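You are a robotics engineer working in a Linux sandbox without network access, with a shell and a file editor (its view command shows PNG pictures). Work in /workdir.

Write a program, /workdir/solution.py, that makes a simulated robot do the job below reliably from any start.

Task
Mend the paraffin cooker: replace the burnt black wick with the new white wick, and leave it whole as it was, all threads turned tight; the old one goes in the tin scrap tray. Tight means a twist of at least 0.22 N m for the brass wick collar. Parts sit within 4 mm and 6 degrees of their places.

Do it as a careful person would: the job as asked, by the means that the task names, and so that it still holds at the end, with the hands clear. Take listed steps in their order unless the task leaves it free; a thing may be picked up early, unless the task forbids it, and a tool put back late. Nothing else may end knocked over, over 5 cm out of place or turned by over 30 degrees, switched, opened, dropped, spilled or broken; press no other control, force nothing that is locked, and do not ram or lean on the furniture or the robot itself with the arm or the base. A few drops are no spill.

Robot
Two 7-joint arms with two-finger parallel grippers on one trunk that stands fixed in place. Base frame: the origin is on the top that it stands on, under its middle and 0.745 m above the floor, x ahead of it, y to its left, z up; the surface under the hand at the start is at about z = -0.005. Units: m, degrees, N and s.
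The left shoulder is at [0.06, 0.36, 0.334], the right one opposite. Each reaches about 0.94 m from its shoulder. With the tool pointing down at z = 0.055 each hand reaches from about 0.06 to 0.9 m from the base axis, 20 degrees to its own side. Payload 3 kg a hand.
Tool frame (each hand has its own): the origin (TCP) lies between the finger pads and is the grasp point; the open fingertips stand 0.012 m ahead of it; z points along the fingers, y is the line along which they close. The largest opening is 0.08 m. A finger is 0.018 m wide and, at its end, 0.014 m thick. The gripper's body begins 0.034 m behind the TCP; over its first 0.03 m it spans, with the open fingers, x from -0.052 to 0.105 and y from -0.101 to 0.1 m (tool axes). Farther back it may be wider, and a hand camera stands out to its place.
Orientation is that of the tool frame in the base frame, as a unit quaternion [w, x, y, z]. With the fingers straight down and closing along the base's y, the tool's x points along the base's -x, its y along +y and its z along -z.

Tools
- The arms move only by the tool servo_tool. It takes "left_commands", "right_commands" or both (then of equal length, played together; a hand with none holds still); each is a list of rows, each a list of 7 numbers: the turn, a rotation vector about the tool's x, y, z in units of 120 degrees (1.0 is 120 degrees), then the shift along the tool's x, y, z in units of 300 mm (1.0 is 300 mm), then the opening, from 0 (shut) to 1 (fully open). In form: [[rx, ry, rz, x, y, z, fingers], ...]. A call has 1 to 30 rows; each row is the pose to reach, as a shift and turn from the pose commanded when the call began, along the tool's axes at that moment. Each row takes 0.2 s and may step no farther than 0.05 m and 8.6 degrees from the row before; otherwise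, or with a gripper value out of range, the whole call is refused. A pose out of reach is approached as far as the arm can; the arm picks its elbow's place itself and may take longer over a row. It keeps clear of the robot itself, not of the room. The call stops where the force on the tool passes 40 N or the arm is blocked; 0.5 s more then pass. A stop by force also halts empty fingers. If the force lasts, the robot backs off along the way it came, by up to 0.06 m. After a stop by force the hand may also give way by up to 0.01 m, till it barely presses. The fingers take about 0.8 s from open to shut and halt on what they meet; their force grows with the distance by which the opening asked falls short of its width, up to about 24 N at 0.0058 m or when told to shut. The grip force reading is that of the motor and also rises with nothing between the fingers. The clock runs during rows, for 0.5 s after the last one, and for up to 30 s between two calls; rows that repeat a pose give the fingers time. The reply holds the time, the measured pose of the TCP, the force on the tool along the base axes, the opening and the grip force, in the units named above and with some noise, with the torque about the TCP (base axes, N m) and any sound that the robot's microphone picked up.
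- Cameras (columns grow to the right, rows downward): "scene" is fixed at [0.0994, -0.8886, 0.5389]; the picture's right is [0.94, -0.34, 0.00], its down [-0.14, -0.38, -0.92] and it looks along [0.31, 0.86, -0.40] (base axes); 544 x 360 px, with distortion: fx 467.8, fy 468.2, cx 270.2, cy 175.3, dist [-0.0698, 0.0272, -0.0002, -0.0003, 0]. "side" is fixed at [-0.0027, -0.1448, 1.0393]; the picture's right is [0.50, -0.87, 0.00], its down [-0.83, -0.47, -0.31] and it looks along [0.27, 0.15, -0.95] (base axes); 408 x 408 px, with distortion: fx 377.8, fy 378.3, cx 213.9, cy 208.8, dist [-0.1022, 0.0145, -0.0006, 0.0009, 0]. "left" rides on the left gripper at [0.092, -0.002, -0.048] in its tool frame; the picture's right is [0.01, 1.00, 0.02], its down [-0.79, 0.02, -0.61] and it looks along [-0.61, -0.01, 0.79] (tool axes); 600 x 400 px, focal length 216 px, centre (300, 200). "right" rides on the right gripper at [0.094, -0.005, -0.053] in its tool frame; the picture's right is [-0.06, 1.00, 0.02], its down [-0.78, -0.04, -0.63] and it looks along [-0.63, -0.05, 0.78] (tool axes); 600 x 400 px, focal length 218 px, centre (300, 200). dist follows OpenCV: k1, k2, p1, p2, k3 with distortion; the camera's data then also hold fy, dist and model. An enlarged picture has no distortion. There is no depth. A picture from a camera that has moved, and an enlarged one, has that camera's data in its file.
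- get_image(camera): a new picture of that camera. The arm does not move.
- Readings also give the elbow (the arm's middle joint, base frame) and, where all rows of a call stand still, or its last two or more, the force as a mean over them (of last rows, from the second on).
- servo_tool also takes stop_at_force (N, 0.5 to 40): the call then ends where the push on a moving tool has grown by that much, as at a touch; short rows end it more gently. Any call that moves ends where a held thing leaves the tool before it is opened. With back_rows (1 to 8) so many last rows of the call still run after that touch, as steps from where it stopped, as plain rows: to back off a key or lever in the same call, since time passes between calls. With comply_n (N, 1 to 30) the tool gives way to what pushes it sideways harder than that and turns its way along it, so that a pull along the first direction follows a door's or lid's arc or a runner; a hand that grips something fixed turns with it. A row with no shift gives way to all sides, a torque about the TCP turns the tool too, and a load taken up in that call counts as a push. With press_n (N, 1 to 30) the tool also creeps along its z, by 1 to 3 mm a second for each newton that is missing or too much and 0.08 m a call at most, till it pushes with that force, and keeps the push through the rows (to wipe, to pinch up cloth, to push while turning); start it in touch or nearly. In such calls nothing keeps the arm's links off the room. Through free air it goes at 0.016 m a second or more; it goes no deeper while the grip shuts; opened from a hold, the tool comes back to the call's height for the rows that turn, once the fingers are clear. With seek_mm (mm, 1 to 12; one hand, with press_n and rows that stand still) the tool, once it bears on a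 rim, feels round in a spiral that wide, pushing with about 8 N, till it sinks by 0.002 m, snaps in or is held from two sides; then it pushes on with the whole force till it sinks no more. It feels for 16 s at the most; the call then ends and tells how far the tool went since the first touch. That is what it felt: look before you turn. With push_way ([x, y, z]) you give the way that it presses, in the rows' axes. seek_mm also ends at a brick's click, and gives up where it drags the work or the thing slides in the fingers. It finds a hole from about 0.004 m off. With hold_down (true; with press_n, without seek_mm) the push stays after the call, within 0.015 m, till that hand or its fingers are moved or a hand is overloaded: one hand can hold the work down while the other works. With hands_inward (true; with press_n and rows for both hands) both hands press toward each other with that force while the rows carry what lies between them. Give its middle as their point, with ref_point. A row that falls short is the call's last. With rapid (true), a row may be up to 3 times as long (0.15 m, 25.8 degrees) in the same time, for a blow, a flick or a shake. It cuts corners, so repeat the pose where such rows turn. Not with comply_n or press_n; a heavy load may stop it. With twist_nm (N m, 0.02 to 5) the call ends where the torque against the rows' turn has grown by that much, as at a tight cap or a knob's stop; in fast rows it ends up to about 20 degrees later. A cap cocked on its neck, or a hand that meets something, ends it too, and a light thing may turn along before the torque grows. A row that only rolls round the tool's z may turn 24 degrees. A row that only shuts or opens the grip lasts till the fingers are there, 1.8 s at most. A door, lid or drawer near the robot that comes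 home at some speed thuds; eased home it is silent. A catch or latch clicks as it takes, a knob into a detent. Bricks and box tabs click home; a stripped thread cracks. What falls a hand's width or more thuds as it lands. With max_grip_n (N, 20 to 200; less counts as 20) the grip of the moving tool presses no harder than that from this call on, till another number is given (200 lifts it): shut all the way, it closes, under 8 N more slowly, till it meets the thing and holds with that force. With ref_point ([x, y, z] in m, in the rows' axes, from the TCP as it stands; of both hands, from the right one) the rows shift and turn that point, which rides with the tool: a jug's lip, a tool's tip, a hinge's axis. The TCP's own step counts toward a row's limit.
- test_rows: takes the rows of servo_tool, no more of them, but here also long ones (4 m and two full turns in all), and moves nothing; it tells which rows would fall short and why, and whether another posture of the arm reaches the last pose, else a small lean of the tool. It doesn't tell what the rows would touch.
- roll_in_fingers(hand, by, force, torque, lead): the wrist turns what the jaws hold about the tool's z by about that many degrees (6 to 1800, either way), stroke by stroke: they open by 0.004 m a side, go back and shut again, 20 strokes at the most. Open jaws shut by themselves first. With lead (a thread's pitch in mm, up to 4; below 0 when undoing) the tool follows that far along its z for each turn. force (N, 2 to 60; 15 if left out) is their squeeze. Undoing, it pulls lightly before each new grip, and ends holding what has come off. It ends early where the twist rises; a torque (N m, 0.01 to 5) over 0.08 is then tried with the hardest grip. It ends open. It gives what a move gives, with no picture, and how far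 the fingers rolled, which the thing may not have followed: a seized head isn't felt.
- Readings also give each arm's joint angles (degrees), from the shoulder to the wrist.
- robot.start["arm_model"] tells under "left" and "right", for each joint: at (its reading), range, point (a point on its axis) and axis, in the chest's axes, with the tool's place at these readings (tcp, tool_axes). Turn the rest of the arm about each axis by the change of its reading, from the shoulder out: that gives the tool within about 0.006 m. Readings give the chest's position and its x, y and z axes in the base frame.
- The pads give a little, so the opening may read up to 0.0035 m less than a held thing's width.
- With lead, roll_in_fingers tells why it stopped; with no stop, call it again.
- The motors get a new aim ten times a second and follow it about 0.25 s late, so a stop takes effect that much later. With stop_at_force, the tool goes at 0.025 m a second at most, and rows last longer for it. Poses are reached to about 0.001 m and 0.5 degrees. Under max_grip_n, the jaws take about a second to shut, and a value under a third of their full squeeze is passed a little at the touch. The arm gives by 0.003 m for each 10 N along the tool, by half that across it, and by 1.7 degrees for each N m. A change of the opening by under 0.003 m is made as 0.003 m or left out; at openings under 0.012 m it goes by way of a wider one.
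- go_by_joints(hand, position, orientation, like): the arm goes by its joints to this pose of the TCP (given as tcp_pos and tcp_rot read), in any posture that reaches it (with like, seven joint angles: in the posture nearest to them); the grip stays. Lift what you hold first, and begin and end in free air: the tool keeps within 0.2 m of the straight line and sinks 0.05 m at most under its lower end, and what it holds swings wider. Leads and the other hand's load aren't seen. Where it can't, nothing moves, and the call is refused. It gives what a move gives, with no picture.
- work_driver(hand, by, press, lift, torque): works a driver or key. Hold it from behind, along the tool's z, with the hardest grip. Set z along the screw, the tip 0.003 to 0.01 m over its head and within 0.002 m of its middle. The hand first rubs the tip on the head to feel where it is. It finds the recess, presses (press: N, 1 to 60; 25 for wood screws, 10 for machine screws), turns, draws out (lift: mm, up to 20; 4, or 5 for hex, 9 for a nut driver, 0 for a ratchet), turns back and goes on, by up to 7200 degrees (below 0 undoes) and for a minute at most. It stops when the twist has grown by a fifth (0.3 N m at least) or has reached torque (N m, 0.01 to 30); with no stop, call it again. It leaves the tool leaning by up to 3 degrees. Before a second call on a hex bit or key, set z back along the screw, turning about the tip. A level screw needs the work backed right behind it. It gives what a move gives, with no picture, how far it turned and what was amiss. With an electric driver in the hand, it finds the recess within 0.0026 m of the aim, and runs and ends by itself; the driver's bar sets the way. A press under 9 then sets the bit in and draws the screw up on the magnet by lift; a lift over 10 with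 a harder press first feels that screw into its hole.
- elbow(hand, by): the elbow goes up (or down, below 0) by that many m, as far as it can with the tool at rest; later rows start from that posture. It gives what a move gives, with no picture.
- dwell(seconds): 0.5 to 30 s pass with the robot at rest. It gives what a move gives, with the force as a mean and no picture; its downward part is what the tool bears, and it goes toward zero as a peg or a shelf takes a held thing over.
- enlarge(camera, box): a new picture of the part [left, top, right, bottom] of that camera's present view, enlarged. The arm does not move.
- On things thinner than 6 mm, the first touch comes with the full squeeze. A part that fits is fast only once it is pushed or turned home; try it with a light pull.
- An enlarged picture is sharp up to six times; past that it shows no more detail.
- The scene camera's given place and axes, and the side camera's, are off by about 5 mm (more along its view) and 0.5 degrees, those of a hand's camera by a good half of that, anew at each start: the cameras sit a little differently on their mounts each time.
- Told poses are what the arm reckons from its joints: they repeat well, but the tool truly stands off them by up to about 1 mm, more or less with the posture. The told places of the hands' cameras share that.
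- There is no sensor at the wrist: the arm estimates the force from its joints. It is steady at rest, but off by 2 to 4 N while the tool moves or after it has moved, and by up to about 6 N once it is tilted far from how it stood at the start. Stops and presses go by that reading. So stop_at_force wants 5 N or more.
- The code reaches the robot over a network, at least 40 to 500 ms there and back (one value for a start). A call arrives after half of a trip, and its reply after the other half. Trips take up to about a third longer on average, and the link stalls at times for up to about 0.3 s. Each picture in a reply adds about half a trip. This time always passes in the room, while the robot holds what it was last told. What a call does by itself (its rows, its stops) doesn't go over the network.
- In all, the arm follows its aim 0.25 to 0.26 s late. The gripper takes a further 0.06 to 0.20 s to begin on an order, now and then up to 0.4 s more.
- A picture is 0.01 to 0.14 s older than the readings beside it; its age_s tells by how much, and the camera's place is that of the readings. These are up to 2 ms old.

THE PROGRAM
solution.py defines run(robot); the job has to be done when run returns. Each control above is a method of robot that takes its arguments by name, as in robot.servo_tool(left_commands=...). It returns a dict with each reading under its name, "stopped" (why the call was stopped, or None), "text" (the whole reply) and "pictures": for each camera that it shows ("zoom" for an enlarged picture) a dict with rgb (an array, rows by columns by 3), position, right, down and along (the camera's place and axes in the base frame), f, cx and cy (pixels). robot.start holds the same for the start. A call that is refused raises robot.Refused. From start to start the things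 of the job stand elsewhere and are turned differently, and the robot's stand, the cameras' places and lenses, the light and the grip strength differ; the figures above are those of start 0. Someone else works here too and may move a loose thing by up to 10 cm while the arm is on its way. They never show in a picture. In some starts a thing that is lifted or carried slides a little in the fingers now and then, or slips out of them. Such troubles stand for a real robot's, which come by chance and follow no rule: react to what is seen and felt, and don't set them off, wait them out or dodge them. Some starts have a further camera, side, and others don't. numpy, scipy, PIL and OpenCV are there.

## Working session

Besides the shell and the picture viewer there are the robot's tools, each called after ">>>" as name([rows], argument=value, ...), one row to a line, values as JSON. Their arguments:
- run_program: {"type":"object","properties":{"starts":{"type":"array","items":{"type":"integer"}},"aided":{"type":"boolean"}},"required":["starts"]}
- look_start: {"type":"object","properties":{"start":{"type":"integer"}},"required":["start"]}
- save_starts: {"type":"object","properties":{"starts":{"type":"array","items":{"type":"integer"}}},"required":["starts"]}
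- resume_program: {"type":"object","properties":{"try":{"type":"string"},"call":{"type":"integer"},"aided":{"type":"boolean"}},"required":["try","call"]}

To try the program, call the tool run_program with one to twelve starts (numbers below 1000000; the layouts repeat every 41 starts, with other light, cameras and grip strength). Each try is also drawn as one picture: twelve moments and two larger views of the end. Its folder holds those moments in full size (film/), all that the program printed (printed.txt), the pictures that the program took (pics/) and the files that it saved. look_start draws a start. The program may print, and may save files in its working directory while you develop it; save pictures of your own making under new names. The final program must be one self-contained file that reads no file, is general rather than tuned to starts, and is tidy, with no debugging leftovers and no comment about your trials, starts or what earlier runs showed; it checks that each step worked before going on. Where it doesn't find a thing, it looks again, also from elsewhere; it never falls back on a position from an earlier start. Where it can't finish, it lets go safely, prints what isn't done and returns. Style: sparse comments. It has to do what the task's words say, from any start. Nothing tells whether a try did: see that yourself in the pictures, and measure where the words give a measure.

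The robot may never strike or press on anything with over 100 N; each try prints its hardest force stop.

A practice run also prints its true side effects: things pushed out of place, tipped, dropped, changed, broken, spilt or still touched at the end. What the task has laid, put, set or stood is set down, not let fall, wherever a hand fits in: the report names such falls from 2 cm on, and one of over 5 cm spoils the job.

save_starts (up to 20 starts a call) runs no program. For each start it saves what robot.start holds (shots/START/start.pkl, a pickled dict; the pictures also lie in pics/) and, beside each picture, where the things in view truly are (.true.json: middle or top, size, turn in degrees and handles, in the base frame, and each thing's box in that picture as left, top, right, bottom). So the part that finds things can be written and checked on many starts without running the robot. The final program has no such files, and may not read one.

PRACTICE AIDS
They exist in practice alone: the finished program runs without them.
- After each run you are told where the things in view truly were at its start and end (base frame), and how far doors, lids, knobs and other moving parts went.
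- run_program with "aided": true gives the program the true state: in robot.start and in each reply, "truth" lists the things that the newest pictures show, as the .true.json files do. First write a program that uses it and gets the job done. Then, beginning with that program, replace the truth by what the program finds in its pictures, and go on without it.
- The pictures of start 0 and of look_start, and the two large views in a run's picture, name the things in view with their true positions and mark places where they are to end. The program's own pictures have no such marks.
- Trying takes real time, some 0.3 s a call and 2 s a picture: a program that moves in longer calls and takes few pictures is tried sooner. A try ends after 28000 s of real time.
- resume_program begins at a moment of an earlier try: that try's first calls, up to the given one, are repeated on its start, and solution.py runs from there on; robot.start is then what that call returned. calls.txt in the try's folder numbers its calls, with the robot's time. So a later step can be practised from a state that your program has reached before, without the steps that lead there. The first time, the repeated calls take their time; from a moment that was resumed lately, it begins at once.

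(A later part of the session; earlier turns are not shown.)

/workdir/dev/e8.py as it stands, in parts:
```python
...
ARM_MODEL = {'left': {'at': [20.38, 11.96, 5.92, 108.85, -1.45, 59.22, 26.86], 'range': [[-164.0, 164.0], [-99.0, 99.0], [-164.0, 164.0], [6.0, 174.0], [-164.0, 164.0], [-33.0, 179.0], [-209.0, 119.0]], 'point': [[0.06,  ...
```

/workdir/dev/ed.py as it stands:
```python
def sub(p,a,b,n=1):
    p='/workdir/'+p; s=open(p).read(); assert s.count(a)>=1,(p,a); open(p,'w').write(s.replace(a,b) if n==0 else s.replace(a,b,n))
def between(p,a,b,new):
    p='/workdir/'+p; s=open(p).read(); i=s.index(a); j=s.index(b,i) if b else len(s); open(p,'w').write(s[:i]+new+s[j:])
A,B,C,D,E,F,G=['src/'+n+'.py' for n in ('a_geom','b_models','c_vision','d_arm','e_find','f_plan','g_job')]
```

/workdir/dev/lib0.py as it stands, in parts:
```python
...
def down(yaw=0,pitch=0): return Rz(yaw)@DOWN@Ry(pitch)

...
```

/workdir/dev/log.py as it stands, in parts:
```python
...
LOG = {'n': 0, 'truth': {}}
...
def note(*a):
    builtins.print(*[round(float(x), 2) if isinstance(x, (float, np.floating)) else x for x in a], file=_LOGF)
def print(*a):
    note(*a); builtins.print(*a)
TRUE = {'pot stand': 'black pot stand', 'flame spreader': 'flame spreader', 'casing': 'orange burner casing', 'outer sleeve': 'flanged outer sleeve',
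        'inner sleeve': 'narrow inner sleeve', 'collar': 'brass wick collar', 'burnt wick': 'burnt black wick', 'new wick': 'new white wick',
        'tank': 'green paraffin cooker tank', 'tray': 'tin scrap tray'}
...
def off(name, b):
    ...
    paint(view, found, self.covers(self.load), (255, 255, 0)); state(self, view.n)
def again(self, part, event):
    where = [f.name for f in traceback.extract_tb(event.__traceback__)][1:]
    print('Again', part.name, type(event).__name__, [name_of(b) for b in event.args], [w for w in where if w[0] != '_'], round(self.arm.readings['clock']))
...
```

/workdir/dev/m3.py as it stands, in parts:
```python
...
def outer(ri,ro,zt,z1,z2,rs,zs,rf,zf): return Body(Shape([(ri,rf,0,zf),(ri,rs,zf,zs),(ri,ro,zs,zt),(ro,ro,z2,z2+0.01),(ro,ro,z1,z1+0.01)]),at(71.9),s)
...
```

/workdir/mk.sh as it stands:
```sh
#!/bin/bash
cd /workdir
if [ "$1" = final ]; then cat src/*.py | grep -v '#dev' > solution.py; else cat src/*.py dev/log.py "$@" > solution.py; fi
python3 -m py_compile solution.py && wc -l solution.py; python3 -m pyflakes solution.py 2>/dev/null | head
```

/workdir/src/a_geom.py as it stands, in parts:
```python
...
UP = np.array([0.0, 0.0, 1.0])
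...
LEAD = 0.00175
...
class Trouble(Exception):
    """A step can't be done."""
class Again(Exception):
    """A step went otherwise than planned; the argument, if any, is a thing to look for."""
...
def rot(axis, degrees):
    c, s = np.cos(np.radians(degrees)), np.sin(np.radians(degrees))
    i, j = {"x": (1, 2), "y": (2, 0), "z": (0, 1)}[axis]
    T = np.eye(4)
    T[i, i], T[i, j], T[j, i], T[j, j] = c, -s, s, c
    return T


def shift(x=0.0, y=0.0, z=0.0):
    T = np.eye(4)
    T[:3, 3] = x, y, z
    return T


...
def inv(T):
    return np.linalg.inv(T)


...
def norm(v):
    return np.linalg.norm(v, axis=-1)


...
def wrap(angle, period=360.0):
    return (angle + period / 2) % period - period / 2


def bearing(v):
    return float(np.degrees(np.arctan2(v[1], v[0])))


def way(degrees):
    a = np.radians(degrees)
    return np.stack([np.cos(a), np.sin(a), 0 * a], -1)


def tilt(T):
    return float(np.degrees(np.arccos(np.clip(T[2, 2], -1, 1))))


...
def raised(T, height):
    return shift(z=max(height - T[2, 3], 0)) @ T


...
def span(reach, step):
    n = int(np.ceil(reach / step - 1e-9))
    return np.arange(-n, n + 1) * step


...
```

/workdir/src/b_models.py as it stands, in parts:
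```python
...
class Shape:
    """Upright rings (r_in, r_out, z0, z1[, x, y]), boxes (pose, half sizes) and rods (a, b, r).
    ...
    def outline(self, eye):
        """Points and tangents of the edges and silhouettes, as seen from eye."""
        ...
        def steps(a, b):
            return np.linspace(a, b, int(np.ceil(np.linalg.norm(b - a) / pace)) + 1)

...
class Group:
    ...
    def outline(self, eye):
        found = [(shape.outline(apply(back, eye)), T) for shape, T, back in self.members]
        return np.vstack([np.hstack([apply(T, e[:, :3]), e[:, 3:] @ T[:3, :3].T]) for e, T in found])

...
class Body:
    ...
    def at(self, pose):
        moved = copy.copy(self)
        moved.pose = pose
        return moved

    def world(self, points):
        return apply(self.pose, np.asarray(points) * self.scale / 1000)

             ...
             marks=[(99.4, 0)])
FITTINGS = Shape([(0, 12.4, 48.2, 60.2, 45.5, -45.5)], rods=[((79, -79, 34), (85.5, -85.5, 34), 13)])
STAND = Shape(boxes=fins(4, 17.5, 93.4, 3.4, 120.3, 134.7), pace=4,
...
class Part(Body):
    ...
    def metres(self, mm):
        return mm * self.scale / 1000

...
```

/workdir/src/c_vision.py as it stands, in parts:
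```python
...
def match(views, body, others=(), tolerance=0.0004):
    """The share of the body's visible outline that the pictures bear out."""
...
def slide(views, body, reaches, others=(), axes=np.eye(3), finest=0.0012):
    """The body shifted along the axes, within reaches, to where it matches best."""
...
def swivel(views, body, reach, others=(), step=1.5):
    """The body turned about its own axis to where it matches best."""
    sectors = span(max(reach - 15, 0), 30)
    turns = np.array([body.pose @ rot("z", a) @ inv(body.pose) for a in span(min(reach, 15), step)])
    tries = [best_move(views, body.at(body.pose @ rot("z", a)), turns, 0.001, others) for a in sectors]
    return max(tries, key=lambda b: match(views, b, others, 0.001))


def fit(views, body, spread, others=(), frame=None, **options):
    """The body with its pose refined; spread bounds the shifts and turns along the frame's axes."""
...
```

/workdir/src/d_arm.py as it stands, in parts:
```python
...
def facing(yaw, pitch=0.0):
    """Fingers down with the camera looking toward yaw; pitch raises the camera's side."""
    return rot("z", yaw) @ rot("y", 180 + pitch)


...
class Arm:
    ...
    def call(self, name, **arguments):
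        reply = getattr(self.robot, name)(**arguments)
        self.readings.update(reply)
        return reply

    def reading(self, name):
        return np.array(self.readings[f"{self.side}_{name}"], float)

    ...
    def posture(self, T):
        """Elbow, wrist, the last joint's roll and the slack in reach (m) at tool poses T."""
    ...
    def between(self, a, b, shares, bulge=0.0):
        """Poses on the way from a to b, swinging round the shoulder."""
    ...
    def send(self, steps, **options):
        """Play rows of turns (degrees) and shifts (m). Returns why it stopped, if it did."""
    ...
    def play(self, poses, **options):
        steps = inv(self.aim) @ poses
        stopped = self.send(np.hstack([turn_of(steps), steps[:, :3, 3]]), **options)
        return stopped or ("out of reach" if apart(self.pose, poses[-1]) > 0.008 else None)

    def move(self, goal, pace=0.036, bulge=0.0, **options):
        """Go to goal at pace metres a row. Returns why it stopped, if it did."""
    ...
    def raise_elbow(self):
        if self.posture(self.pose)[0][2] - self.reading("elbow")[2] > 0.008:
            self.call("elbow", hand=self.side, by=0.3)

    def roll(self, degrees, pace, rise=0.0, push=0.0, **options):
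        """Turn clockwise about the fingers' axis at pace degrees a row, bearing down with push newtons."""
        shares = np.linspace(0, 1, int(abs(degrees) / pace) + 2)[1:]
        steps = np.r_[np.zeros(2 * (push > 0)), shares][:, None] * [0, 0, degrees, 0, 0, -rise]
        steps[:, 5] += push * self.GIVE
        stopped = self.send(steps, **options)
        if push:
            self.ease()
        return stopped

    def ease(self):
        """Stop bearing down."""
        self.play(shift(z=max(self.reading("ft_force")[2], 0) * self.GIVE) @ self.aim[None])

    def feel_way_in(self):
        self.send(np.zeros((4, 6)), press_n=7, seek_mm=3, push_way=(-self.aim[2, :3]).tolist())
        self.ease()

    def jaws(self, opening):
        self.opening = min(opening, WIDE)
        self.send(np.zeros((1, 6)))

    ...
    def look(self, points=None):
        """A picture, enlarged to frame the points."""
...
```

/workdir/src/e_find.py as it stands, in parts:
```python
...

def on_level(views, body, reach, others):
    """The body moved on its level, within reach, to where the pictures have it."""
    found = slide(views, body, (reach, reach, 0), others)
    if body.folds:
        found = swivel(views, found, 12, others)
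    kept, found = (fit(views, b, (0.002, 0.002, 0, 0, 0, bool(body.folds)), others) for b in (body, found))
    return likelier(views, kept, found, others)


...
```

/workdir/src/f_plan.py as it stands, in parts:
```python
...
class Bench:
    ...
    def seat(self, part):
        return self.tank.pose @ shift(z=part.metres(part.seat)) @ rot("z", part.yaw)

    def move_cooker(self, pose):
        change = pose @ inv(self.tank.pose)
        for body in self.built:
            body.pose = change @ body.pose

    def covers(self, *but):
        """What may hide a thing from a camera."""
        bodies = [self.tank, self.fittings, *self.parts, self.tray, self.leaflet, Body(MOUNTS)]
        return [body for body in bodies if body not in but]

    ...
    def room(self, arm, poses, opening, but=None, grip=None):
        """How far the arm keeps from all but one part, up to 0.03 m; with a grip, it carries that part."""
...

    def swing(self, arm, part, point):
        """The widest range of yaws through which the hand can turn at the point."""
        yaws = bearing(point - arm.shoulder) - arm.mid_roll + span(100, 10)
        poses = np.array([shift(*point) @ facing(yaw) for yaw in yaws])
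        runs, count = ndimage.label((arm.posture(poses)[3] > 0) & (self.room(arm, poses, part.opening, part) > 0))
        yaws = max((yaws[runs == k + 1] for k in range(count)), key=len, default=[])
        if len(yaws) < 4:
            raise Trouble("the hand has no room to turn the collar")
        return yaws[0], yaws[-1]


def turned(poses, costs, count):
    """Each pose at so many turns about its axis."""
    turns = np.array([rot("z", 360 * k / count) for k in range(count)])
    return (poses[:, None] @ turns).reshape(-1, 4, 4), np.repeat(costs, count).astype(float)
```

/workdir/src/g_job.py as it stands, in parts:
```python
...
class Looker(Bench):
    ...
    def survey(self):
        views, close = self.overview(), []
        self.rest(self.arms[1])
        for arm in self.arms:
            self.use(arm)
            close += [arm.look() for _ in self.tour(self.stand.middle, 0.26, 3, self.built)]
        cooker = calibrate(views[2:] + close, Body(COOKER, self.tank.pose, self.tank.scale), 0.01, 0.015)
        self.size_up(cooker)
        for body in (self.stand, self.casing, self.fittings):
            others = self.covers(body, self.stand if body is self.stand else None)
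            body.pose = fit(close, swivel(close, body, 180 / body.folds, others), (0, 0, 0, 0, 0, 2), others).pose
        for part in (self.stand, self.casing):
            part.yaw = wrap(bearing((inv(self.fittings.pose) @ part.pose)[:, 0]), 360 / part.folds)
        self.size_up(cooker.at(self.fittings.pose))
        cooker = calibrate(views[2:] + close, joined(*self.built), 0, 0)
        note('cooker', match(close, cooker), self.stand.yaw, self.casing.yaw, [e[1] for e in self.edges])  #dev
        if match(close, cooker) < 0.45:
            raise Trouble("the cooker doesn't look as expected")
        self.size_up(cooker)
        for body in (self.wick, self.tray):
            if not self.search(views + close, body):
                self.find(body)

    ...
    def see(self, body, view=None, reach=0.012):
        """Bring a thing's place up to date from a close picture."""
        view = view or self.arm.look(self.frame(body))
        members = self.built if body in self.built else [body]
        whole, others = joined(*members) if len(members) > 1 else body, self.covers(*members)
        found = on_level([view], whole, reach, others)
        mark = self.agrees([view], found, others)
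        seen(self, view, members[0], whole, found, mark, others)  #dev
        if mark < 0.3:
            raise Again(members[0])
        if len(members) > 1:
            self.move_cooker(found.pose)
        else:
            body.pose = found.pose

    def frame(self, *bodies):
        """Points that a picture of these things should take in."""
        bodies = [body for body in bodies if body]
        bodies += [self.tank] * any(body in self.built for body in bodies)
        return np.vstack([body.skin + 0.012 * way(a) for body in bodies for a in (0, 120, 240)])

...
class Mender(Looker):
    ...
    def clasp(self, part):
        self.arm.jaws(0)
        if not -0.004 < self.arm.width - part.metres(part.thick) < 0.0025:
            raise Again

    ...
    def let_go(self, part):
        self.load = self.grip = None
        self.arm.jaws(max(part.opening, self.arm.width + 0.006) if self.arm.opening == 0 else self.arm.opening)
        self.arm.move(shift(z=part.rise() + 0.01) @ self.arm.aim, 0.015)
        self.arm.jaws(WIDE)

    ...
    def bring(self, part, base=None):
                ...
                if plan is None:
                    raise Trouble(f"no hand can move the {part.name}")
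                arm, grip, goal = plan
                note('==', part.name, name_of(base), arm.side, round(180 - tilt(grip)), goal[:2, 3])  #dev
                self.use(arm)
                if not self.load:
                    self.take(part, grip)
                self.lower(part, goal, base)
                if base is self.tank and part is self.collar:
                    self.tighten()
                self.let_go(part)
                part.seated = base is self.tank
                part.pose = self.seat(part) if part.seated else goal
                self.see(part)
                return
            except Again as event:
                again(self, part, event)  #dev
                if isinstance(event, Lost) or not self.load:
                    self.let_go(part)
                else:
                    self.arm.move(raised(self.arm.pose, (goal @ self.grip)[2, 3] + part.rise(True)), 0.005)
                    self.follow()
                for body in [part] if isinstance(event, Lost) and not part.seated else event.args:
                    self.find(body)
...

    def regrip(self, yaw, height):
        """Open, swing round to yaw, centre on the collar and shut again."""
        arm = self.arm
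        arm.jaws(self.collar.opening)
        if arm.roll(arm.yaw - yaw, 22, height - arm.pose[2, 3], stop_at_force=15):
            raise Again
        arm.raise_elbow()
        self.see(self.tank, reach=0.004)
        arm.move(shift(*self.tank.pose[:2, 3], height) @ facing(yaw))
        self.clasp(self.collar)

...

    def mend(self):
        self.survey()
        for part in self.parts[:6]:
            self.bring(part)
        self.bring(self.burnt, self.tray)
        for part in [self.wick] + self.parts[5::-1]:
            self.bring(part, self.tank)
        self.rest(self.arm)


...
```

```bash
cd /workdir && grep -n " 627.0 s\| 637.9 s" runs/016_start27/calls.txt; grep "see v.*tank" runs/016_start8/log.txt | sed 's/.*tankyaw \(-*[0-9]*\) rel \(-*[0-9]*\).*/\1:\2/' | tr '\n' ' ' | cut -c1-900; echo; grep "see v.*tank" runs/016_start27/log.txt | sed 's/.*tankyaw \(-*[0-9]*\) rel \(-*[0-9]*\).*/\1:\2/' | tr '\n' ' ' | cut -c1-600; echo; grep -h "heard" runs/016*/log.txt | sort | uniq -c
cat > dev/e9.py <<'E'

def run(robot):
    readings = dict(robot.start)
    if 'arm_model' not in readings: readings['arm_model'] = ARM_MODEL
    a = Arm(robot, 'left', readings); a.opening = 0
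    def show(t):
        r = a.call('dwell', seconds=0.6); f, q = a.reading('ft_force')[2], a.reading('torque')[2]
        a.look(); T = LOG['truth']; y = T[TRUE['tank']]['yaw']
        return '%s[%d %d F%.0f t%.2f]' % (t, y, wrap(T[TRUE['collar']]['yaw'] - y), f, q)
    a.roll(55, 7)
    for push in (0, 8, 16, 24):
        out = [show('a')]
        a.send(np.array([[0, 0, 0, 0, 0, push * a.GIVE]] * 2)); out.append(show('p'))
        for k in range(9 if push == 0 else 5):
            a.roll(4, 1.5); out.append(show(''))
        a.send(np.array([[0, 0, 0, 0, 0, -push * a.GIVE]] * 2)); out.append(show('e'))
        a.jaws(0.065); out.append(show('o')); a.jaws(0)
        print(push, *out)
E
tail -1 dev/e8.py >> dev/e9.py; ./mk.sh dev/e9.py
```

```text
309:309 627.0 s servo_tool
316:316 637.9 s servo_tool
-118:0 -118:0 -118:0 -118:0 -118:0 -118:0 -118:0 -118:-160 -118:41 -118:-119 -118:81 -117:-80 -117:122 -117:122 -117:122 -117:122 -117:35 -117:35 -118:-80 -118:90 -118:-100 -118:71 -118:-122 -118:142 -118:134 -117:131 -117:131 -117:131 -117:131 -116:131 -121:130 -136:130 -142:130 -142:130 -141:130 -141:130 -141:125 -137:125 -137:125 -137:124 -137:124 -137:124 -137:124 -138:124 -138:124 -132:124 -132:124 -132:124 -132:124 -132:124 -132:124 -132:124 -132:124 -132:124 -131:124 -131:124 -131:124 -131:124 -130:123 -144:123 -144:123 -144:123 -144:123 -144:123 -144:123 -139:123 -139:123 -139:123 -139:122 -134:122 -136:121 -136:121 -136:121 -132:121 -132:121 -132:121 -132:121 -133:122 -133:122 -133:121 -134:121 -134:121 -136:121 -137:121 -137:121 -132:120 -132:120 -133:120 -133:120 -135:120 -135:120 -136:120 -136:120 -137:120 -138:121 -133:120 -133:120 -133:120 -133:120 -133:120 -135:120 -136:12

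-98:0 -98:0 -98:0 -98:0 -98:0 -98:0 -98:0 -98:-160 -98:40 -98:-120 -98:80 -98:-80 -98:9 -98:9 -98:9 -98:9 -98:31 -98:31 -98:-75 -97:93 -96:-97 -96:159 -96:129 -96:97 -96:68 -96:-53 -96:-84 -96:-160 -106:-169 -104:-169 -103:-169 -112:-169 -111:-169 -124:-169 -124:-169 -124:-169 -124:-169 -124:-169 -123:-169 -124:-169 -123:-170 -125:-169 -125:-169 -125:-169 -125:-169 -125:-169 -124:-169 -125:-169 -124:-169 -125:-169 -124:-169 -124:-169 -124:-169 -124:-169 -123:-169 -123:-169 -123:-169 -123:-169 -123:-169 -123:-169 -123:-169 -123:-169 -122:-169 -122:-169 -122:-169 -123:-169 -122:-169 -122:-169 -1

1565 solution.py
```

>>> resume_program(try="016_start27", call=309, aided=true)

```text
start 27: the program ran to its end; ended at 728 s after 122 calls; force stops 0; side effects: wick collar is still touched; picture: runs/017_start27/film.png
truly, at the start (base frame, m): green paraffin cooker tank middle [0.295, -0.097, 0.04], turned -98.0 degrees; new white wick middle [0.286, 0.055, 0.011], turned 23.0 degrees; flanged outer sleeve middle [0.295, -0.097, 0.101], turned -98.0 degrees; orange burner casing middle [0.295, -0.097, 0.102], turned -98.0 degrees; flame spreader middle [0.295, -0.097, 0.142], turned -98.0 degrees; black pot stand middle [0.295, -0.097, 0.109], turned -98.0 degrees; brass wick collar middle [0.295, -0.097, 0.057], turned -98.0 degrees; tin scrap tray top [0.33, 0.2, 0.0], turned 72.0 degrees; paraffin cooker leaflet middle [0.598, 0.035, 0.127], turned -70.0 degrees; tin scrap tray middle [0.33, 0.2, 0.008], turned 72.0 degrees
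truly, at the end (base frame, m): green paraffin cooker tank middle [0.29, -0.093, 0.04], turned -150.0 degrees; new white wick middle [0.29, -0.093, 0.067], turned -37.0 degrees; narrow inner sleeve middle [0.446, -0.025, 0.028], turned -74.0 degrees; flanged outer sleeve middle [0.345, -0.501, 0.031], turned 165.0 degrees; orange burner casing middle [0.47, 0.35, 0.029], turned -45.0 degrees; flame spreader middle [0.646, -0.377, 0.008], turned -150.0 degrees; black pot stand middle [0.446, -0.3, 0.061], turned -135.0 degrees; brass wick collar middle [0.29, -0.093, 0.057], turned 37.0 degrees; tin scrap tray top [0.33, 0.2, 0.0], turned 72.0 degrees; tin scrap tray middle [0.33, 0.2, 0.008], turned 72.0 degrees; paraffin cooker leaflet middle [0.598, 0.035, 0.127], turned -70.0 degrees
0 a[-96 -139 F1 t0.00] p[-96 -138 F1 t0.04] [-96 -142 F4 t-0.01] [-96 -146 F2 t0.10] [-96 -150 F-0 t0.08] [-96 -154 F-0 t0.07] [-96 -158 F1 t0.26] [-97 -161 F1 t0.12] [-99 -163 F0 t0.18] [-103 -163 F-0 t0.17] [-106 -164 F0 t0.19] e[-106 -163 F-0 t0.25] o[-106 -163 F1 t0.14]
8 a[-106 -163 F1 t0.49] p[-106 -163 F4 t0.39] [-108 -164 F18 t-0.25] [-111 -165 F9 t0.00] [-114 -165 F-2 t0.36] [-118 -165 F-1 t0.12] [-122 -165 F2 t0.10] e[-122 -165 F-5 t0.29] o[-122 -165 F1 t0.21]
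16 a[-122 -165 F0 t0.23] p[-122 -165 F11 t0.18] [-124 -166 F24 t-0.13] [-127 -167 F6 t0.44] [-129 -169 F12 t0.47] [-132 -169 F10 t0.48] [-135 -170 F12 t0.35] e[-136 -170 F0 t0.28] o[-136 -170 F-0 t0.13]
24 a[-136 -170 F-1 t0.19] p[-136 -170 F26 t-0.02] [-138 -171 F17 t0.54] [-141 -172 F18 t0.47] [-143 -172 F18 t0.76] [-146 -172 F19 t0.68] [-149 -173 F22 t0.64] e[-150 -173 F-0 t0.24] o[-150 -173 F0 t0.07]
```

```bash
cd /workdir/dev && python3 - <<'E'
from ed import *
sub(E,'def on_level(views, body, reach, others):','def on_level(views, body, reach, others, give=0.0):')
sub(E,"(0.002, 0.002, 0, 0, 0, bool(body.folds))","(0.002, 0.002, give, 0, 0, bool(body.folds))")
sub(G,"found = on_level([view], whole, reach, others)","found = on_level([view], whole, reach, others, 0.001 * (len(members) > 1))")
between(F,"    def move_cooker(","    def covers(",'''    def move_cooker(self, pose):
        """Its height is the measure of the table's, so the loose things follow in that."""
        change, rise, built = pose @ inv(self.tank.pose), shift(z=pose[2, 3] - self.level), self.built
        for body in (self.tank, self.fittings, self.tray, *self.parts):
            body.pose = (change if body in built else rise) @ body.pose

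''')
between(F,"    def swing(","def turned(",'''    def swing(self, point):
        """The widest run of yaws through which the hand can turn round the collar."""
        arm, collar = self.arm, self.collar
        yaws = bearing(point - arm.shoulder) - arm.mid_roll + span(120, 10)
        poses = np.array([shift(*point) @ facing(yaw) for yaw in yaws])
        runs, count = ndimage.label((arm.posture(poses)[3] > 0) & (self.room(arm, poses, collar.opening, collar) > 0))
        yaws = max((yaws[runs == k + 1] for k in range(count)), key=len, default=[])
        if len(yaws) < 4:
            raise Trouble("the hand has no room to turn the collar")
        return yaws[max(len(yaws) - 21, 0) // 2:][:21]


''')
between(G,"    def regrip(","    def mend(",'''    def regrip(self, stroke, turned_by=0):
        """Take the collar anew for a stroke; returns what fits of it, and how far the tank turned in the last."""
        arm, tank, collar = self.arm, self.tank, self.collar
        height = max(arm.pose[2, 3], self.seat(collar)[2, 3] + collar.metres(collar.tips) + 0.012)
        point = np.r_[tank.pose[:2, 3] if norm((tank.pose - arm.pose)[:2, 3]) > 0.003 else arm.pose[:2, 3], height]
        yaws = self.swing(point + 0.002 * UP)
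        stroke = np.sign(stroke) * min(abs(stroke), np.ptp(yaws))
        yaws = yaws[abs(yaws - stroke - yaws.mean()) < np.ptp(yaws) / 2 + 1]
        caps = np.array([self.fittings.at(tank.pose @ rot("z", -t * turned_by)).world(CAP) for t in (0, 0.5, 1)])
        yaw = yaws[np.argmin(way(yaws) @ (caps[0] - point))]
        arm.jaws(collar.opening)
        if arm.roll(arm.yaw - yaw, 20, height - arm.pose[2, 3], stop_at_force=15):
            raise Again
        arm.raise_elbow()
        pose, before = shift(*point) @ facing(yaw), tank.pose
        if turned_by:
            arm.move(shift(z=0.1 * np.any((caps - point) @ way(yaw) > 0.01)) @ pose, 0.015)
            self.see_cap(turned_by)
        if arm.move(pose, 0.005, stop_at_force=10):
            raise Again
        self.clasp(collar)
        return stroke, bearing((inv(tank.pose) @ before)[:, 0])

    def screw(self, stroke, push=0.0):
        arm, height = self.arm, self.arm.pose[2, 3]
        stopped = arm.roll(stroke, 7.5 if push < 20 else 2, -LEAD * stroke / 360, push)
        self.collar.pose = shift(z=arm.pose[2, 3] - height) @ self.collar.pose
        self.collar.pose = raised(self.collar.pose, self.seat(self.collar)[2, 3])
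        note('stroke', stroke, push, stopped)  #dev

    def turn_tank(self, degrees):
        """Lift the tank by its tight collar and turn it clockwise."""
        while abs(degrees) > 4:
            stroke = self.regrip(degrees)[0]
            self.arm.roll(stroke, 3, push=-12)
            self.move_cooker(self.tank.pose @ rot("z", -stroke))
            degrees -= stroke

    def unscrew(self):
        """Turn the collar till it lifts without the tank."""
        arm, collar, turned_by = self.arm, self.collar, 0
        for push in (20, 30):
            self.screw(self.regrip(-20)[0], push)
            stroke, spun = self.regrip(-200, -20)
            if spun > -12:
                break
            self.turn_tank(-spun)
        else:
            raise Trouble("the collar is seized")
        while turned_by < 2500:
            self.screw(stroke)
            turned_by -= stroke
            if turned_by > 1150:
                screwed = arm.aim
                arm.move(shift(z=0.005) @ screwed, 0.002, stop_at_force=10)
                tank = slide([arm.look(self.frame(self.tank))], self.tank, (0.002, 0.002, 0.008), self.covers(self.tank))
                note('lifted', (tank.pose - self.tank.pose)[:3, 3] * 1000)  #dev
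                if (arm.pose - screwed)[2, 3] - (tank.pose[2, 3] - self.level) > 0.003:
                    collar.pose = shift(z=(arm.pose - screwed)[2, 3]) @ collar.pose
                    return
                arm.move(screwed, 0.002)
            stroke = self.regrip(-200)[0]
        raise Trouble("the collar doesn't come off")

    def tighten(self):
        """Screw the collar down till it drags the tank round, even with that pressed hard to the table."""
        stroke, spun, turned_by = self.regrip(190)[0], 0, 0
        while spun < 5:
            if turned_by > 2000:
                raise Again
            self.screw(stroke, 10)
            turned_by += stroke
            stroke, spun = self.regrip(np.clip(800 - turned_by, 45, 190), stroke)
        for _ in range(4):
            self.turn_tank(wrap(bearing(self.tank.pose[:, 0]) - self.heading) - 16)
            self.screw(self.regrip(28)[0], 24)
            if self.regrip(28, 28)[1] > 8:
                return
        raise Again

''')
sub(G,'''    def frame(self, *bodies):''','''    def see_cap(self, turned_by):
        """The filler cap shows how far the tank has followed a turn of the collar."""
        view = self.arm.look(self.frame(self.tank))
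        self.see(self.tank, view, 0.006)
        others = self.covers(self.fittings)
        found = swivel([view], self.fittings.at(self.tank.pose @ rot("z", -turned_by / 2)), abs(turned_by) / 2 + 8, others)
        note('  cap', match([view], found, others, 0.001), bearing(found.pose[:, 0]))  #dev
        if match([view], found, others, 0.001) < 0.3:
            raise Again(self.tank)
        self.move_cooker(found.pose)

    def frame(self, *bodies):''')
sub(G,'''        for body in (self.wick, self.tray):
            if not''','''        self.heading = bearing(self.tank.pose[:, 0])
        for body in (self.wick, self.tray):
            if not''')
sub(B,"FITTINGS = Shape([(0, 12.4, 48.2, 60.2, 45.5, -45.5)]","CAP = (45.5, -45.5, 60.2)\nFITTINGS = Shape([(0, 12.2, 48.2, CAP[2], *CAP[:2])]")
sub(G,'''                if base is self.tank and part is self.collar:
                    self.tighten()
                self.let_go(part)
                part.seated = base is self.tank
                part.pose = self.seat(part) if part.seated else goal
                self.see(part)
                return
''','''                self.load, self.grip, part.seated = None, None, base is self.tank
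                if part.seated and part is self.collar:
                    self.screw(min(self.arm.yaw - self.swing(self.arm.pose[:3, 3])[0], 190), 10)
                    self.tighten()
                self.let_go(part)
                part.pose = self.seat(part) if part.seated else goal
                view = self.arm.look(self.frame(part))
                self.see(part, view)
                placed(self, part, view)  #dev
                return
''')
between(D,"        steps = np.r_[np.zeros(2 * (push > 0))","    def feel_way_in(",'''        steps = np.r_[np.zeros(2 * bool(push)), shares][:, None] * [0, 0, degrees, 0, 0, -rise]
        steps[:, 5] += push * self.GIVE
        height = self.aim[2, 3]
        stopped = self.send(steps, **options)
        if push > 0:
            self.ease()
        elif push < 0:
            self.move(shift(z=height - self.aim[2, 3]) @ self.aim, 0.002)
        return stopped

    def ease(self):
        """Stop bearing down."""
        self.play(shift(z=max(self.reading("ft_force")[2], 0) * self.GIVE) @ self.aim[None])

''')
sub(D,"        stopped = self.send(steps, **options)\n        if push > 0:\n            self.ease()\n        elif push < 0:\n            self.move(shift(z=height - self.aim[2, 3]) @ self.aim, 0.002)\n        return stopped\n",
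 "        stopped = self.send(steps, **options)\n        if stopped:\n            self.ease()\n        return stopped\n")
sub(D,"        steps = np.r_[np.zeros(2 * bool(push)), shares][:, None] * [0, 0, degrees, 0, 0, -rise]\n        steps[:, 5] += push * self.GIVE\n        height = self.aim[2, 3]\n",
 "        steps = np.outer(np.r_[0, 0, shares, 1, 1] if push else shares, [0, 0, degrees, 0, 0, -rise])\n        steps[:-1, 5] += push * self.GIVE\n")
sub('dev/log.py',"def again(",'''def placed(self, part, view):
    others = self.covers(part); f = fit([view], part, (0.001, 0.001, 0.001, 1.5, 1.5, 1), others)
    note('  placed', part.name, match([view], part, others), match([view], f, others), len(view.outline(part, others)[0]), np.round((f.middle - part.middle) * 1000, 1), tilt(f.pose), off(part.name, part))
def again(''')
E
cd .. && ./mk.sh; sed -n '/def roll/,/def jaws/p' src/d_arm.py
```

```text
1592 solution.py
    def roll(self, degrees, pace, rise=0.0, push=0.0, **options):
        """Turn clockwise about the fingers' axis at pace degrees a row, bearing down with push newtons."""
        shares = np.linspace(0, 1, int(abs(degrees) / pace) + 2)[1:]
        steps = np.outer(np.r_[0, 0, shares, 1, 1] if push else shares, [0, 0, degrees, 0, 0, -rise])
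        steps[:-1, 5] += push * self.GIVE
        stopped = self.send(steps, **options)
        if stopped:
            self.ease()
        return stopped

    def ease(self):
        """Stop bearing down."""
        self.play(shift(z=max(self.reading("ft_force")[2], 0) * self.GIVE) @ self.aim[None])

    def feel_way_in(self):
        self.send(np.zeros((4, 6)), press_n=7, seek_mm=3, push_way=(-self.aim[2, :3]).tolist())
        self.ease()

    def jaws(self, opening):
```

>>> run_program(starts=[15,2,8,27], aided=true)

```text
start 15: the program ran to its end; ended at 280 s after 127 calls; force stops 0; side effects: none; picture: runs/018_start15/film.png
truly, at the start (base frame, m): green paraffin cooker tank middle [0.396, -0.217, 0.04], turned -131.0 degrees; new white wick middle [0.332, -0.001, 0.011], turned -94.0 degrees; flanged outer sleeve middle [0.396, -0.217, 0.101], turned -131.0 degrees; orange burner casing middle [0.396, -0.217, 0.102], turned -131.0 degrees; flame spreader middle [0.396, -0.217, 0.142], turned -131.0 degrees; black pot stand middle [0.396, -0.217, 0.109], turned -131.0 degrees; brass wick collar middle [0.396, -0.217, 0.056], turned -131.0 degrees; tin scrap tray top [0.329, 0.154, 0.0], turned -68.0 degrees; paraffin cooker leaflet middle [0.654, -0.105, 0.123], turned -91.0 degrees; tin scrap tray middle [0.329, 0.154, 0.008], turned -68.0 degrees
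truly, at the end (base frame, m): 
Again casing Lost [] ['lower', 'go', 'move', 'play', 'send'] 183
Again casing Again [] ['take', 'approach'] 214
Again casing Lost [] ['take', 'clasp', 'jaws', 'send'] 226
Again casing Lost [] ['take', 'clasp', 'jaws', 'send'] 262
Not done: the casing won't go to its place.

start 2: the program ran to its end; ended at 1012 s after 458 calls; force stops 0; side effects: none; picture: runs/018_start2/film.png
truly, at the start (base frame, m): green paraffin cooker tank middle [0.306, -0.185, 0.041], turned -109.0 degrees; new white wick middle [0.137, 0.073, 0.01], turned 161.0 degrees; flanged outer sleeve middle [0.306, -0.185, 0.105], turned -109.0 degrees; orange burner casing middle [0.306, -0.185, 0.106], turned -109.0 degrees; flame spreader middle [0.306, -0.185, 0.149], turned -109.0 degrees; black pot stand middle [0.306, -0.185, 0.114], turned -109.0 degrees; brass wick collar middle [0.306, -0.185, 0.058], turned -109.0 degrees; tin scrap tray top [0.268, 0.127, -0.002], turned 148.0 degrees; paraffin cooker leaflet middle [0.583, -0.155, 0.122], turned -93.0 degrees
truly, at the end (base frame, m): green paraffin cooker tank middle [0.305, -0.183, 0.041], turned -120.0 degrees; new white wick middle [0.305, -0.183, 0.069], turned 131.0 degrees; narrow inner sleeve middle [0.305, -0.183, 0.111], turned -119.0 degrees; flanged outer sleeve middle [0.305, -0.183, 0.105], turned -119.0 degrees; orange burner casing middle [0.305, -0.182, 0.106], turned -120.0 degrees; flame spreader middle [0.305, -0.184, 0.149], turned -121.0 degrees; black pot stand middle [0.305, -0.182, 0.114], turned -120.0 degrees; brass wick collar middle [0.305, -0.183, 0.058], turned 67.0 degrees; burnt black wick middle [0.269, 0.125, 0.014], turned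 -108.0 degrees; tin scrap tray top [0.268, 0.127, -0.002], turned 148.0 degrees

start 8: the program ran to its end; ended at 1022 s after 440 calls; force stops 0; side effects: wick collar is still touched; picture: runs/018_start8/film.png
truly, at the start (base frame, m): green paraffin cooker tank middle [0.229, -0.183, 0.038], turned -118.0 degrees; new white wick middle [0.257, -0.011, 0.009], turned -33.0 degrees; flanged outer sleeve middle [0.229, -0.183, 0.1], turned -118.0 degrees; orange burner casing middle [0.229, -0.183, 0.101], turned -118.0 degrees; flame spreader middle [0.229, -0.183, 0.141], turned -118.0 degrees; black pot stand middle [0.229, -0.183, 0.108], turned -118.0 degrees; brass wick collar middle [0.229, -0.183, 0.055], turned -118.0 degrees; tin scrap tray top [0.291, 0.097, -0.002], turned -114.0 degrees; paraffin cooker leaflet middle [0.6, -0.157, 0.137], turned -85.0 degrees; tin scrap tray middle [0.291, 0.097, 0.006], turned -114.0 degrees
truly, at the end (base frame, m): green paraffin cooker tank middle [0.213, -0.168, 0.038], turned -54.0 degrees; new white wick middle [0.213, -0.168, 0.065], turned 19.0 degrees; narrow inner sleeve middle [0.395, -0.151, 0.026], turned -105.0 degrees; flanged outer sleeve middle [0.42, -0.275, 0.029], turned -91.0 degrees; orange burner casing middle [0.596, 0.2, 0.027], turned -60.0 degrees; flame spreader middle [0.37, -0.051, 0.006], turned -105.0 degrees; black pot stand middle [0.319, -0.425, 0.059], turned -180.0 degrees; brass wick collar middle [0.213, -0.168, 0.056], turned 58.0 degrees; burnt black wick middle [0.289, 0.099, 0.013], turned -114.0 degrees; tin scrap tray top [0.291, 0.097, -0.002], turned -114.0 degrees; tin scrap tray middle [0.291, 0.097, 0.006], turned -114.0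 degrees; paraffin cooker leaflet middle [0.6, -0.157, 0.137], turned -85.0 degrees
Again collar Again [] ['tighten'] 772
Not done: the collar doesn't come off.

start 27: the program ran to its end; ended at 900 s after 433 calls; force stops 0; side effects: none; picture: runs/018_start27/film.png
truly, at the start (base frame, m): green paraffin cooker tank middle [0.295, -0.097, 0.04], turned -98.0 degrees; new white wick middle [0.286, 0.055, 0.011], turned 23.0 degrees; flanged outer sleeve middle [0.295, -0.097, 0.101], turned -98.0 degrees; orange burner casing middle [0.295, -0.097, 0.102], turned -98.0 degrees; flame spreader middle [0.295, -0.097, 0.142], turned -98.0 degrees; black pot stand middle [0.295, -0.097, 0.109], turned -98.0 degrees; brass wick collar middle [0.295, -0.097, 0.057], turned -98.0 degrees; tin scrap tray top [0.33, 0.2, 0.0], turned 72.0 degrees; paraffin cooker leaflet middle [0.598, 0.035, 0.127], turned -70.0 degrees; tin scrap tray middle [0.33, 0.2, 0.008], turned 72.0 degrees
truly, at the end (base frame, m): green paraffin cooker tank middle [0.292, -0.097, 0.04], turned -90.0 degrees; new white wick middle [0.292, -0.097, 0.067], turned 22.0 degrees; narrow inner sleeve middle [0.291, -0.096, 0.106], turned -86.0 degrees; flanged outer sleeve middle [0.292, -0.096, 0.101], turned -92.0 degrees; orange burner casing middle [0.292, -0.096, 0.102], turned -90.0 degrees; flame spreader middle [0.291, -0.096, 0.142], turned -90.0 degrees; black pot stand middle [0.292, -0.096, 0.109], turned -90.0 degrees; brass wick collar middle [0.292, -0.097, 0.057], turned 112.0 degrees; burnt black wick middle [0.331, 0.195, 0.015], turned -94.0 degrees; tin scrap tray top [0.33, 0.2, 0.0], turned 72.0 degrees
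```

```bash
cd /workdir && cat > dev/tl.sh <<'E'
#!/bin/bash
# collar log, condensed
sed -n "/== collar ${2:-tank}/,/placed collar/p" /workdir/runs/$1/log.txt | grep -E "^stroke|see v|  cap|^down|!|lifted" | sed 's/  see v\([0-9]*\) tank m \([0-9.]*\) moved.*err \(\[[^]]*\]\).*tankyaw \(-*[0-9]*\) rel \(-*[0-9]*\) cz \[0.0\([0-9]*\).*/v\1 m\2 yaw\4 rel\5 z\6/; s/^stroke \([-0-9]*\)[.0-9]* \([0-9.]*\) None/\nS \1 p\2/' | tr '\n' '~' | sed 's/~~/\n/g; s/~/ /g' | cut -c1-200; echo
E
chmod +x dev/tl.sh; dev/tl.sh 018_start2; dev/tl.sh 018_start27 | tail -5; dev/tl.sh 018_start8 | head -22; grep -hE "placed|FELT|SLIP" runs/018_start2/log.txt runs/018_start27/log.txt | cut -c1-110
```

```text
  see v48 collar m 0.69 moved [1.  0.7] 0.0 err [ 0.3 -0.2] z 1.3 tilt 0   see v49 tank m 0.71 moved [ 0.4 -0.2] -0.0 err [ 0.4 -0.8] z 1.1 yaw 0.6 tilt 0 tankyaw -109 rel 118 cz [0.108, 0.129] v50 m0
S 87 p10       ! left hand out of reach, approached as far as the arm can: row 1
S 190 p10 v52 m0.79 yaw-109 rel-158 z51   cap 0.64 -109.05
S 190 p10 v53 m0.8 yaw-109 rel11 z5   cap 0.65 -109.3
S 190 p10 v54 m0.79 yaw-109 rel-179 z5   cap 0.58 -109.61
S 190 p10 v55 m0.78 yaw-109 rel-9 z49   cap 0.61 -109.7
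S 45 p10 v56 m0.59 yaw-109 rel-54 z49   cap 0.72 -109.74
S 45 p10 v57 m0.58 yaw-109 rel-99 z48   cap 0.7 -109.75
S 45 p10 v58 m0.57 yaw-109 rel-141 z48   cap 0.7 -109.72
S 45 p10 v59 m0.56 yaw-111 rel-173 z48   cap 0.68 -111.95
S 45 p10 v60 m0.56 yaw-113 rel-172 z48   cap 0.66 -112.26
S 45 p10 v61 m0.55 yaw-116 rel-173 z48   cap 0.68 -117.06
S 45 p10 v62 m0.56 yaw-119 rel-173 z48   cap 0.65 -118.15
S 45 p10 v63 m0.56 yaw-124 rel-173 z48   cap 0.63 -123.47
S 28 p24 v64 m0.57 yaw-120 rel-173 z48   cap 0.64 -119.83 v65 m0.73 yaw-120 rel-173 z48 

S 190 p10 v55 m0.88 yaw-98 rel-101 z47   cap 0.71 -98.99
S 45 p10 v56 m0.7 yaw-98 rel-146 z47   cap 0.73 -98.64
S 45 p10 v57 m0.63 yaw-129 rel-157 z47   cap 0.76 -128.72
S 28 p24 v58 m0.69 yaw-90 rel-158 z47   cap 0.7 -91.06 v59 m0.87 yaw-90 rel-158 z47 

  see v48 collar m 0.81 moved [0.3 0. ] 0.0 err [-0.   0.5] z -1.1 tilt 0   see v49 tank m 0.76 moved [ 0.2 -0.1] -0.06 err [0.6 0.3] z -1.2 yaw -0.5 tilt 0 tankyaw -118 rel 38 cz [0.104, 0.124] v50 m
S 113 p10
S 190 p10 v52 m0.84 yaw-118 rel95 z48   cap 0.8 -119.09
S 190 p10 v53 m0.84 yaw-118 rel-96 z47   cap 0.83 -119.24
S 190 p10 v54 m0.83 yaw-118 rel78 z46   cap 0.81 -119.3
S 190 p10 v55 m0.84 yaw-118 rel-112 z46   cap 0.82 -119.04
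S 45 p10 v56 m0.65 yaw-118 rel-157 z45   cap 0.75 -118.91
S 45 p10 v57 m0.62 yaw-118 rel159 z45   cap 0.75 -120.48
S 45 p10 v58 m0.65 yaw-119 rel134 z45   cap 0.73 -120.31
S 45 p10 v59 m0.62 yaw-127 rel132 z45   cap 0.7 -128.44
S 28 p24 v60 m0.67 yaw-100 rel132 z45   cap 0.76 -102.19
S 28 p24 v61 m0.66 yaw-100 rel132 z45   cap 0.74 -102.27
S 28 p24 v62 m0.71 yaw-106 rel132 z45   cap 0.77 -107.55
S 28 p24 v63 m0.72 yaw-105 rel132 z45   cap 0.78 -106.17 v64 m0.82 yaw-105 rel132 z45
S -20 p20 v65 m0.82 yaw-102 rel132 z45   cap 0.73 -101.81
S -200 p0.0
S -200 p0.0
S -200 p0.0
S -200 p0.0
S -200 p0.0
S -200 p0.0 lifted [-1.   1.   1.3]
S -200 p0.0       ! stopped in row 5 (left hand): the force on the tool changed by as much as was asked lifted [-1.  2.  0.]
  placed pot stand 0.83 0.88 692 [ 0.1  0.  -1.8] 0.18 err [-0.4  0.8] z 4.9 yaw 0.2 tilt 0
  held v18 m 0.82 SLIP [-2.2 -0.1  4.3] [ 0.  -0.6  0. ] err [ 0. -0.] z -0.2 tilt 0
  placed flame spreader 0.77 0.85 193 [ 0.2 -0.2 -1.2] 0.7 err [-0.1  0.7] z 1.9 tilt 0
  placed casing 0.83 0.85 341 [ 0.3 -0.6 -0.5] 0.19 err [-0.   0.5] z 1.7 yaw -0.0 tilt 0
  placed outer sleeve 0.75 0.76 458 [ 0.2  0.1 -0.7] 0.15 err [-0.5 -0.1] z 1.6 tilt 0
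  placed inner sleeve 0.73 0.76 235 [ 0.  -0.5 -0.7] 0.15 err [-0.1  0. ] z 1.5 tilt 0
  placed collar 0.65 0.67 220 [ 0.3 -0.  -0.4] 0.19 err [-0.7 -0.9] z 1.4 tilt 0
  placed burnt wick 0.68 0.68 322 [ 0.  -0.1 -0.1] 0.2 err [ 0.7 -1. ] z 1.7 tilt 0
  placed new wick 0.76 0.77 268 [ 0.  -0.   0.7] 0.06 err [-1.  -0.5] z 0.6 tilt 0
  placed collar 0.77 0.77 119 [ 0.1 -0.   0. ] 0.28 err [-0.9 -0.2] z 1.1 tilt 0
  placed inner sleeve 0.76 0.79 235 [-0.5 -0.5 -0.8] 0.03 err [-0.3 -0.7] z 1.8 tilt 0
  placed outer sleeve 0.58 0.58 454 [ 0.1 -0.2 -0.3] 0.16 err [ 0.  -0.3] z 1.0 tilt 0
  placed casing 0.82 0.82 341 [-0.1 -0.  -0.4] 0.19 err [ 0.2 -0.7] z 1.2 yaw 0.2 tilt 0
  held v83 m 0.67 SLIP [-0.9 -0.3  1.8] [0.  0.3 0. ] err [-0.4  0. ] z 0.7 tilt 0
  placed flame spreader 0.6 0.79 193 [ 0.5 -0.7 -0.5] 0.33 err [-0.4  0.8] z 1.4 tilt 0
  held v87 m 0.81 SLIP [-1.2 -0.2  2.3] [ 0.  -0.2 -0. ] err [-0.7  0.7] z 2.2 yaw 0.5 tilt 0
  placed pot stand 0.79 0.79 631 [-0.   0.2 -0.2] 0.06 err [-0.4  0.2] z 3.1 yaw 0.5 tilt 0
  placed pot stand 0.79 0.84 809 [-0.4  0.1 -1.6] 0.33 err [-0.3  0.8] z 2.5 yaw -0.0 tilt 0
  placed flame spreader 0.84 0.87 194 [ 0.1 -0.4 -0.7] 0.46 err [-0.3  1.5] z 0.2 tilt 0
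  held v22 m 0.91 SLIP [-1.3 -0.3  1.6] [0.  0.8 0. ] err [ 0.1 -0.8] z -1.6 yaw -0.1 tilt 0
  placed casing 0.89 0.89 347 [ 0.1 -0.1 -0.1] 0.1 err [-1.   0.1] z 0.4 yaw -0.2 tilt 0
  placed outer sleeve 0.83 0.83 470 [ 0.1 -0.2 -0.8] 0.28 err [-0.6  0.5] z 0.7 tilt 0
  held v30 m 0.81 SLIP [-1.  -0.3  0.7] [ 0. -0.  0.] err [-0.7  0.9] z -0.2 tilt 0
  placed inner sleeve 0.83 0.85 238 [ 0.3 -0.  -0.6] 0.19 err [-1.   0.8] z 0.7 tilt 0
  placed collar 0.84 0.84 219 [-0.1 -0.1 -0.1] 0.38 err [-0.4  0.1] z 0.7 tilt 0
  placed burnt wick 0.84 0.84 324 [-0.1 -0.   0.1] 0.19 err [ 0.2 -0.4] z 0.0 tilt 0
  placed new wick 0.8 0.82 271 [-0.  -0.3  1.2] 0.32 err [-1.   0.6] z -0.4 tilt 0
  placed collar 0.85 0.85 120 [ 0.3  0.1 -0.1] 0.27 err [-0.9  0.2] z -0.4 tilt 0
  placed inner sleeve 0.77 0.77 238 [ 0.1  0.  -0.4] 0.28 err [ 0.3 -0.7] z 0.3 tilt 0
  placed outer sleeve 0.76 0.79 459 [ 0.7 -0.2 -0.3] 0.53 err [-1.9  0.4] z 0.1 tilt 0
  held v72 m 0.82 SLIP [-1.2 -0.2  3.5] [0.  2.8 0. ] err [-0.8 -3.4] z -5.1 yaw -0.0 tilt 0
  placed casing 0.83 0.83 346 [ 0.1 -0.2 -0.4] 0.14 err [-0.4 -0. ] z 0.0 yaw -0.2 tilt 0
  placed flame spreader 0.73 0.77 194 [-0.6 -0.4 -0.4] 0.72 err [-0.6  0.2] z -0.1 tilt 0
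  held v81 m 0.81 SLIP [-1.2 -0.7  1.5] [ 0.  -0.4  0.1] err [-0.6  0.8] z 0.8 yaw 0.1 tilt 0
  placed pot stand 0.76 0.76 759 [ 0.1 -0.1 -0. ] 0.26 err [-0.8  0.6] z 1.2 yaw -0.0 tilt 0
```

```bash
cd /workdir && for s in "8 v57 v61" "2 v58 v61" "27 v56 v58"; do set -- $s; echo start $1; sed -n "/see $2 /,/see $3 /p" runs/018_start$1/log.txt | grep -vE "w 6[45678]\.[0-9] 0|cap|see v" | sed 's/lean [^F]*//; s/ el .*sl [0-9.-]*//; s/tilt 0 //' | cut -c1-130; done
```

```text
start 8
     673.8 l n 1 [ 230.5 -182.8   59.1] yaw -17.4 F [-0.9 -0.7  0.9] tz 0.13 w 53.4 26 
     676.8 l n11 [ 230.6 -183.3   59.2] yaw -62.3 F [1.8 0.6 2.7] tz 0.32 w 53.4 26 
stroke 45 10 None
     682.1 l n 1 [ 230.5 -182.7   59.2] yaw -17.7 F [-0.9 -0.2  2.1] tz 0.24 w 53.4 26 
     685.2 l n11 [ 230.9 -182.3   56.9] yaw -62.5 F [ 0.4 -0.7  1.2] tz 0.07 w 54.2 26 
stroke 45 10 None
     693.0 l n 1 [ 231.2 -182.    59. ] yaw -17.6 F [0.8 1.1 1.1] tz -0.12 w 54.0 26 
     698.5 l n 1 [ 231.2 -181.9   58.6] yaw -47.5 F [1.4 2.3 2.1] tz 0.09 w 54.5 26 
     702.2 l n13 [ 231.4 -182.6   58.5] yaw -21.2 F [ 1.9  0.5 -0.1] tz 0.06 w 54.3 26 
     706.4 l n 1 [ 231.3 -181.9   58.9] yaw -17.0 F [-2.6  0.9  6.9] tz 0.48 w 54.7 26 
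     711.1 l n19 [ 230.8 -181.1   55.1] yaw -45.3 F [-0.9  1.  -1.8] tz 0.16 w 53.5 23 
stroke 28 24 None
     718.2 l n 1 [ 231.1 -181.    59.1] yaw -17.7 F [0.1 1.1 0.8] tz -0.08 w 54.7 26 
     722.3 l n 1 [ 231.1 -180.9   58.9] yaw -17.1 F [0.3 3.3 4.2] tz 0.32 w 54.7 26 
     727.1 l n19 [ 230.3 -180.2   55. ] yaw -45.5 F [-1.3 -0.2 -1.7] tz 0.02 w 53.5 24 
stroke 28 24 None
start 2
     696.1 l n 1 [ 305.9 -185.1   63.4] yaw -10.6 F [-0.5  0.   0.5] tz 0.01 w 55.8 23 
     699.2 l n11 [ 305.7 -184.7   62.4] yaw -55.0 F [ 1.3 -0.4 -0.2] tz 0.26 w 57.3 23 
stroke 45 10 None
     704.5 l n 1 [ 305.3 -184.2   63.5] yaw -10.6 F [-0.5  1.2  1.9] tz 0.20 w 57.0 23 
     707.5 l n11 [ 305.6 -184.9   62.8] yaw -55.2 F [-1.4 -0.5  0.8] tz 0.20 w 57.0 23 
stroke 45 10 None
     713.8 l n 1 [ 305.5 -184.2   62.7] yaw -10.7 F [-0.1  5.6  0.8] tz -0.06 w 57.0 23 
     716.8 l n11 [ 305.  -184.6   59.9] yaw -55.7 F [-1.4 -0.6 -3.4] tz -0.15 w 56.7 22 
stroke 45 10 None
start 27
     639.3 l n 1 [295.2 -96.6  62.5] yaw -8.1 F [-0.2 -0.5  1.8] tz 0.07 w 52.5 44 
     642.8 l n11 [294.7 -96.1  61.2] yaw -52.7 F [-0.7  1.4 -0.1] tz 0.02 w 53.0 44 
stroke 45 10 None
     648.8 l n 1 [295.  -96.2  61.3] yaw -8.0 F [-0.4  1.4  0.9] tz 0.37 w 53.0 44 
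     652.5 l n 1 [294.6 -96.7  61.5] yaw -57.8 F [-1.9 -2.9 -1.1] tz 0.14 w 53.6 44 
     657.1 l n20 [294.2 -96.8  61.9] yaw -11.8 F [-2.2 -0.1  0.6] tz 0.27 w 53.3 44 
     661.1 l n 1 [293.7 -96.9  62. ] yaw -7.5 F [-1.4 -1.4 -0.5] tz 0.09 w 53.0 44 
     665.4 l n19 [293.8 -96.7  60.9] yaw -35.3 F [-0.1 -5.5  0.6] tz 0.16 w 52.5 42 
stroke 28 24 None
```

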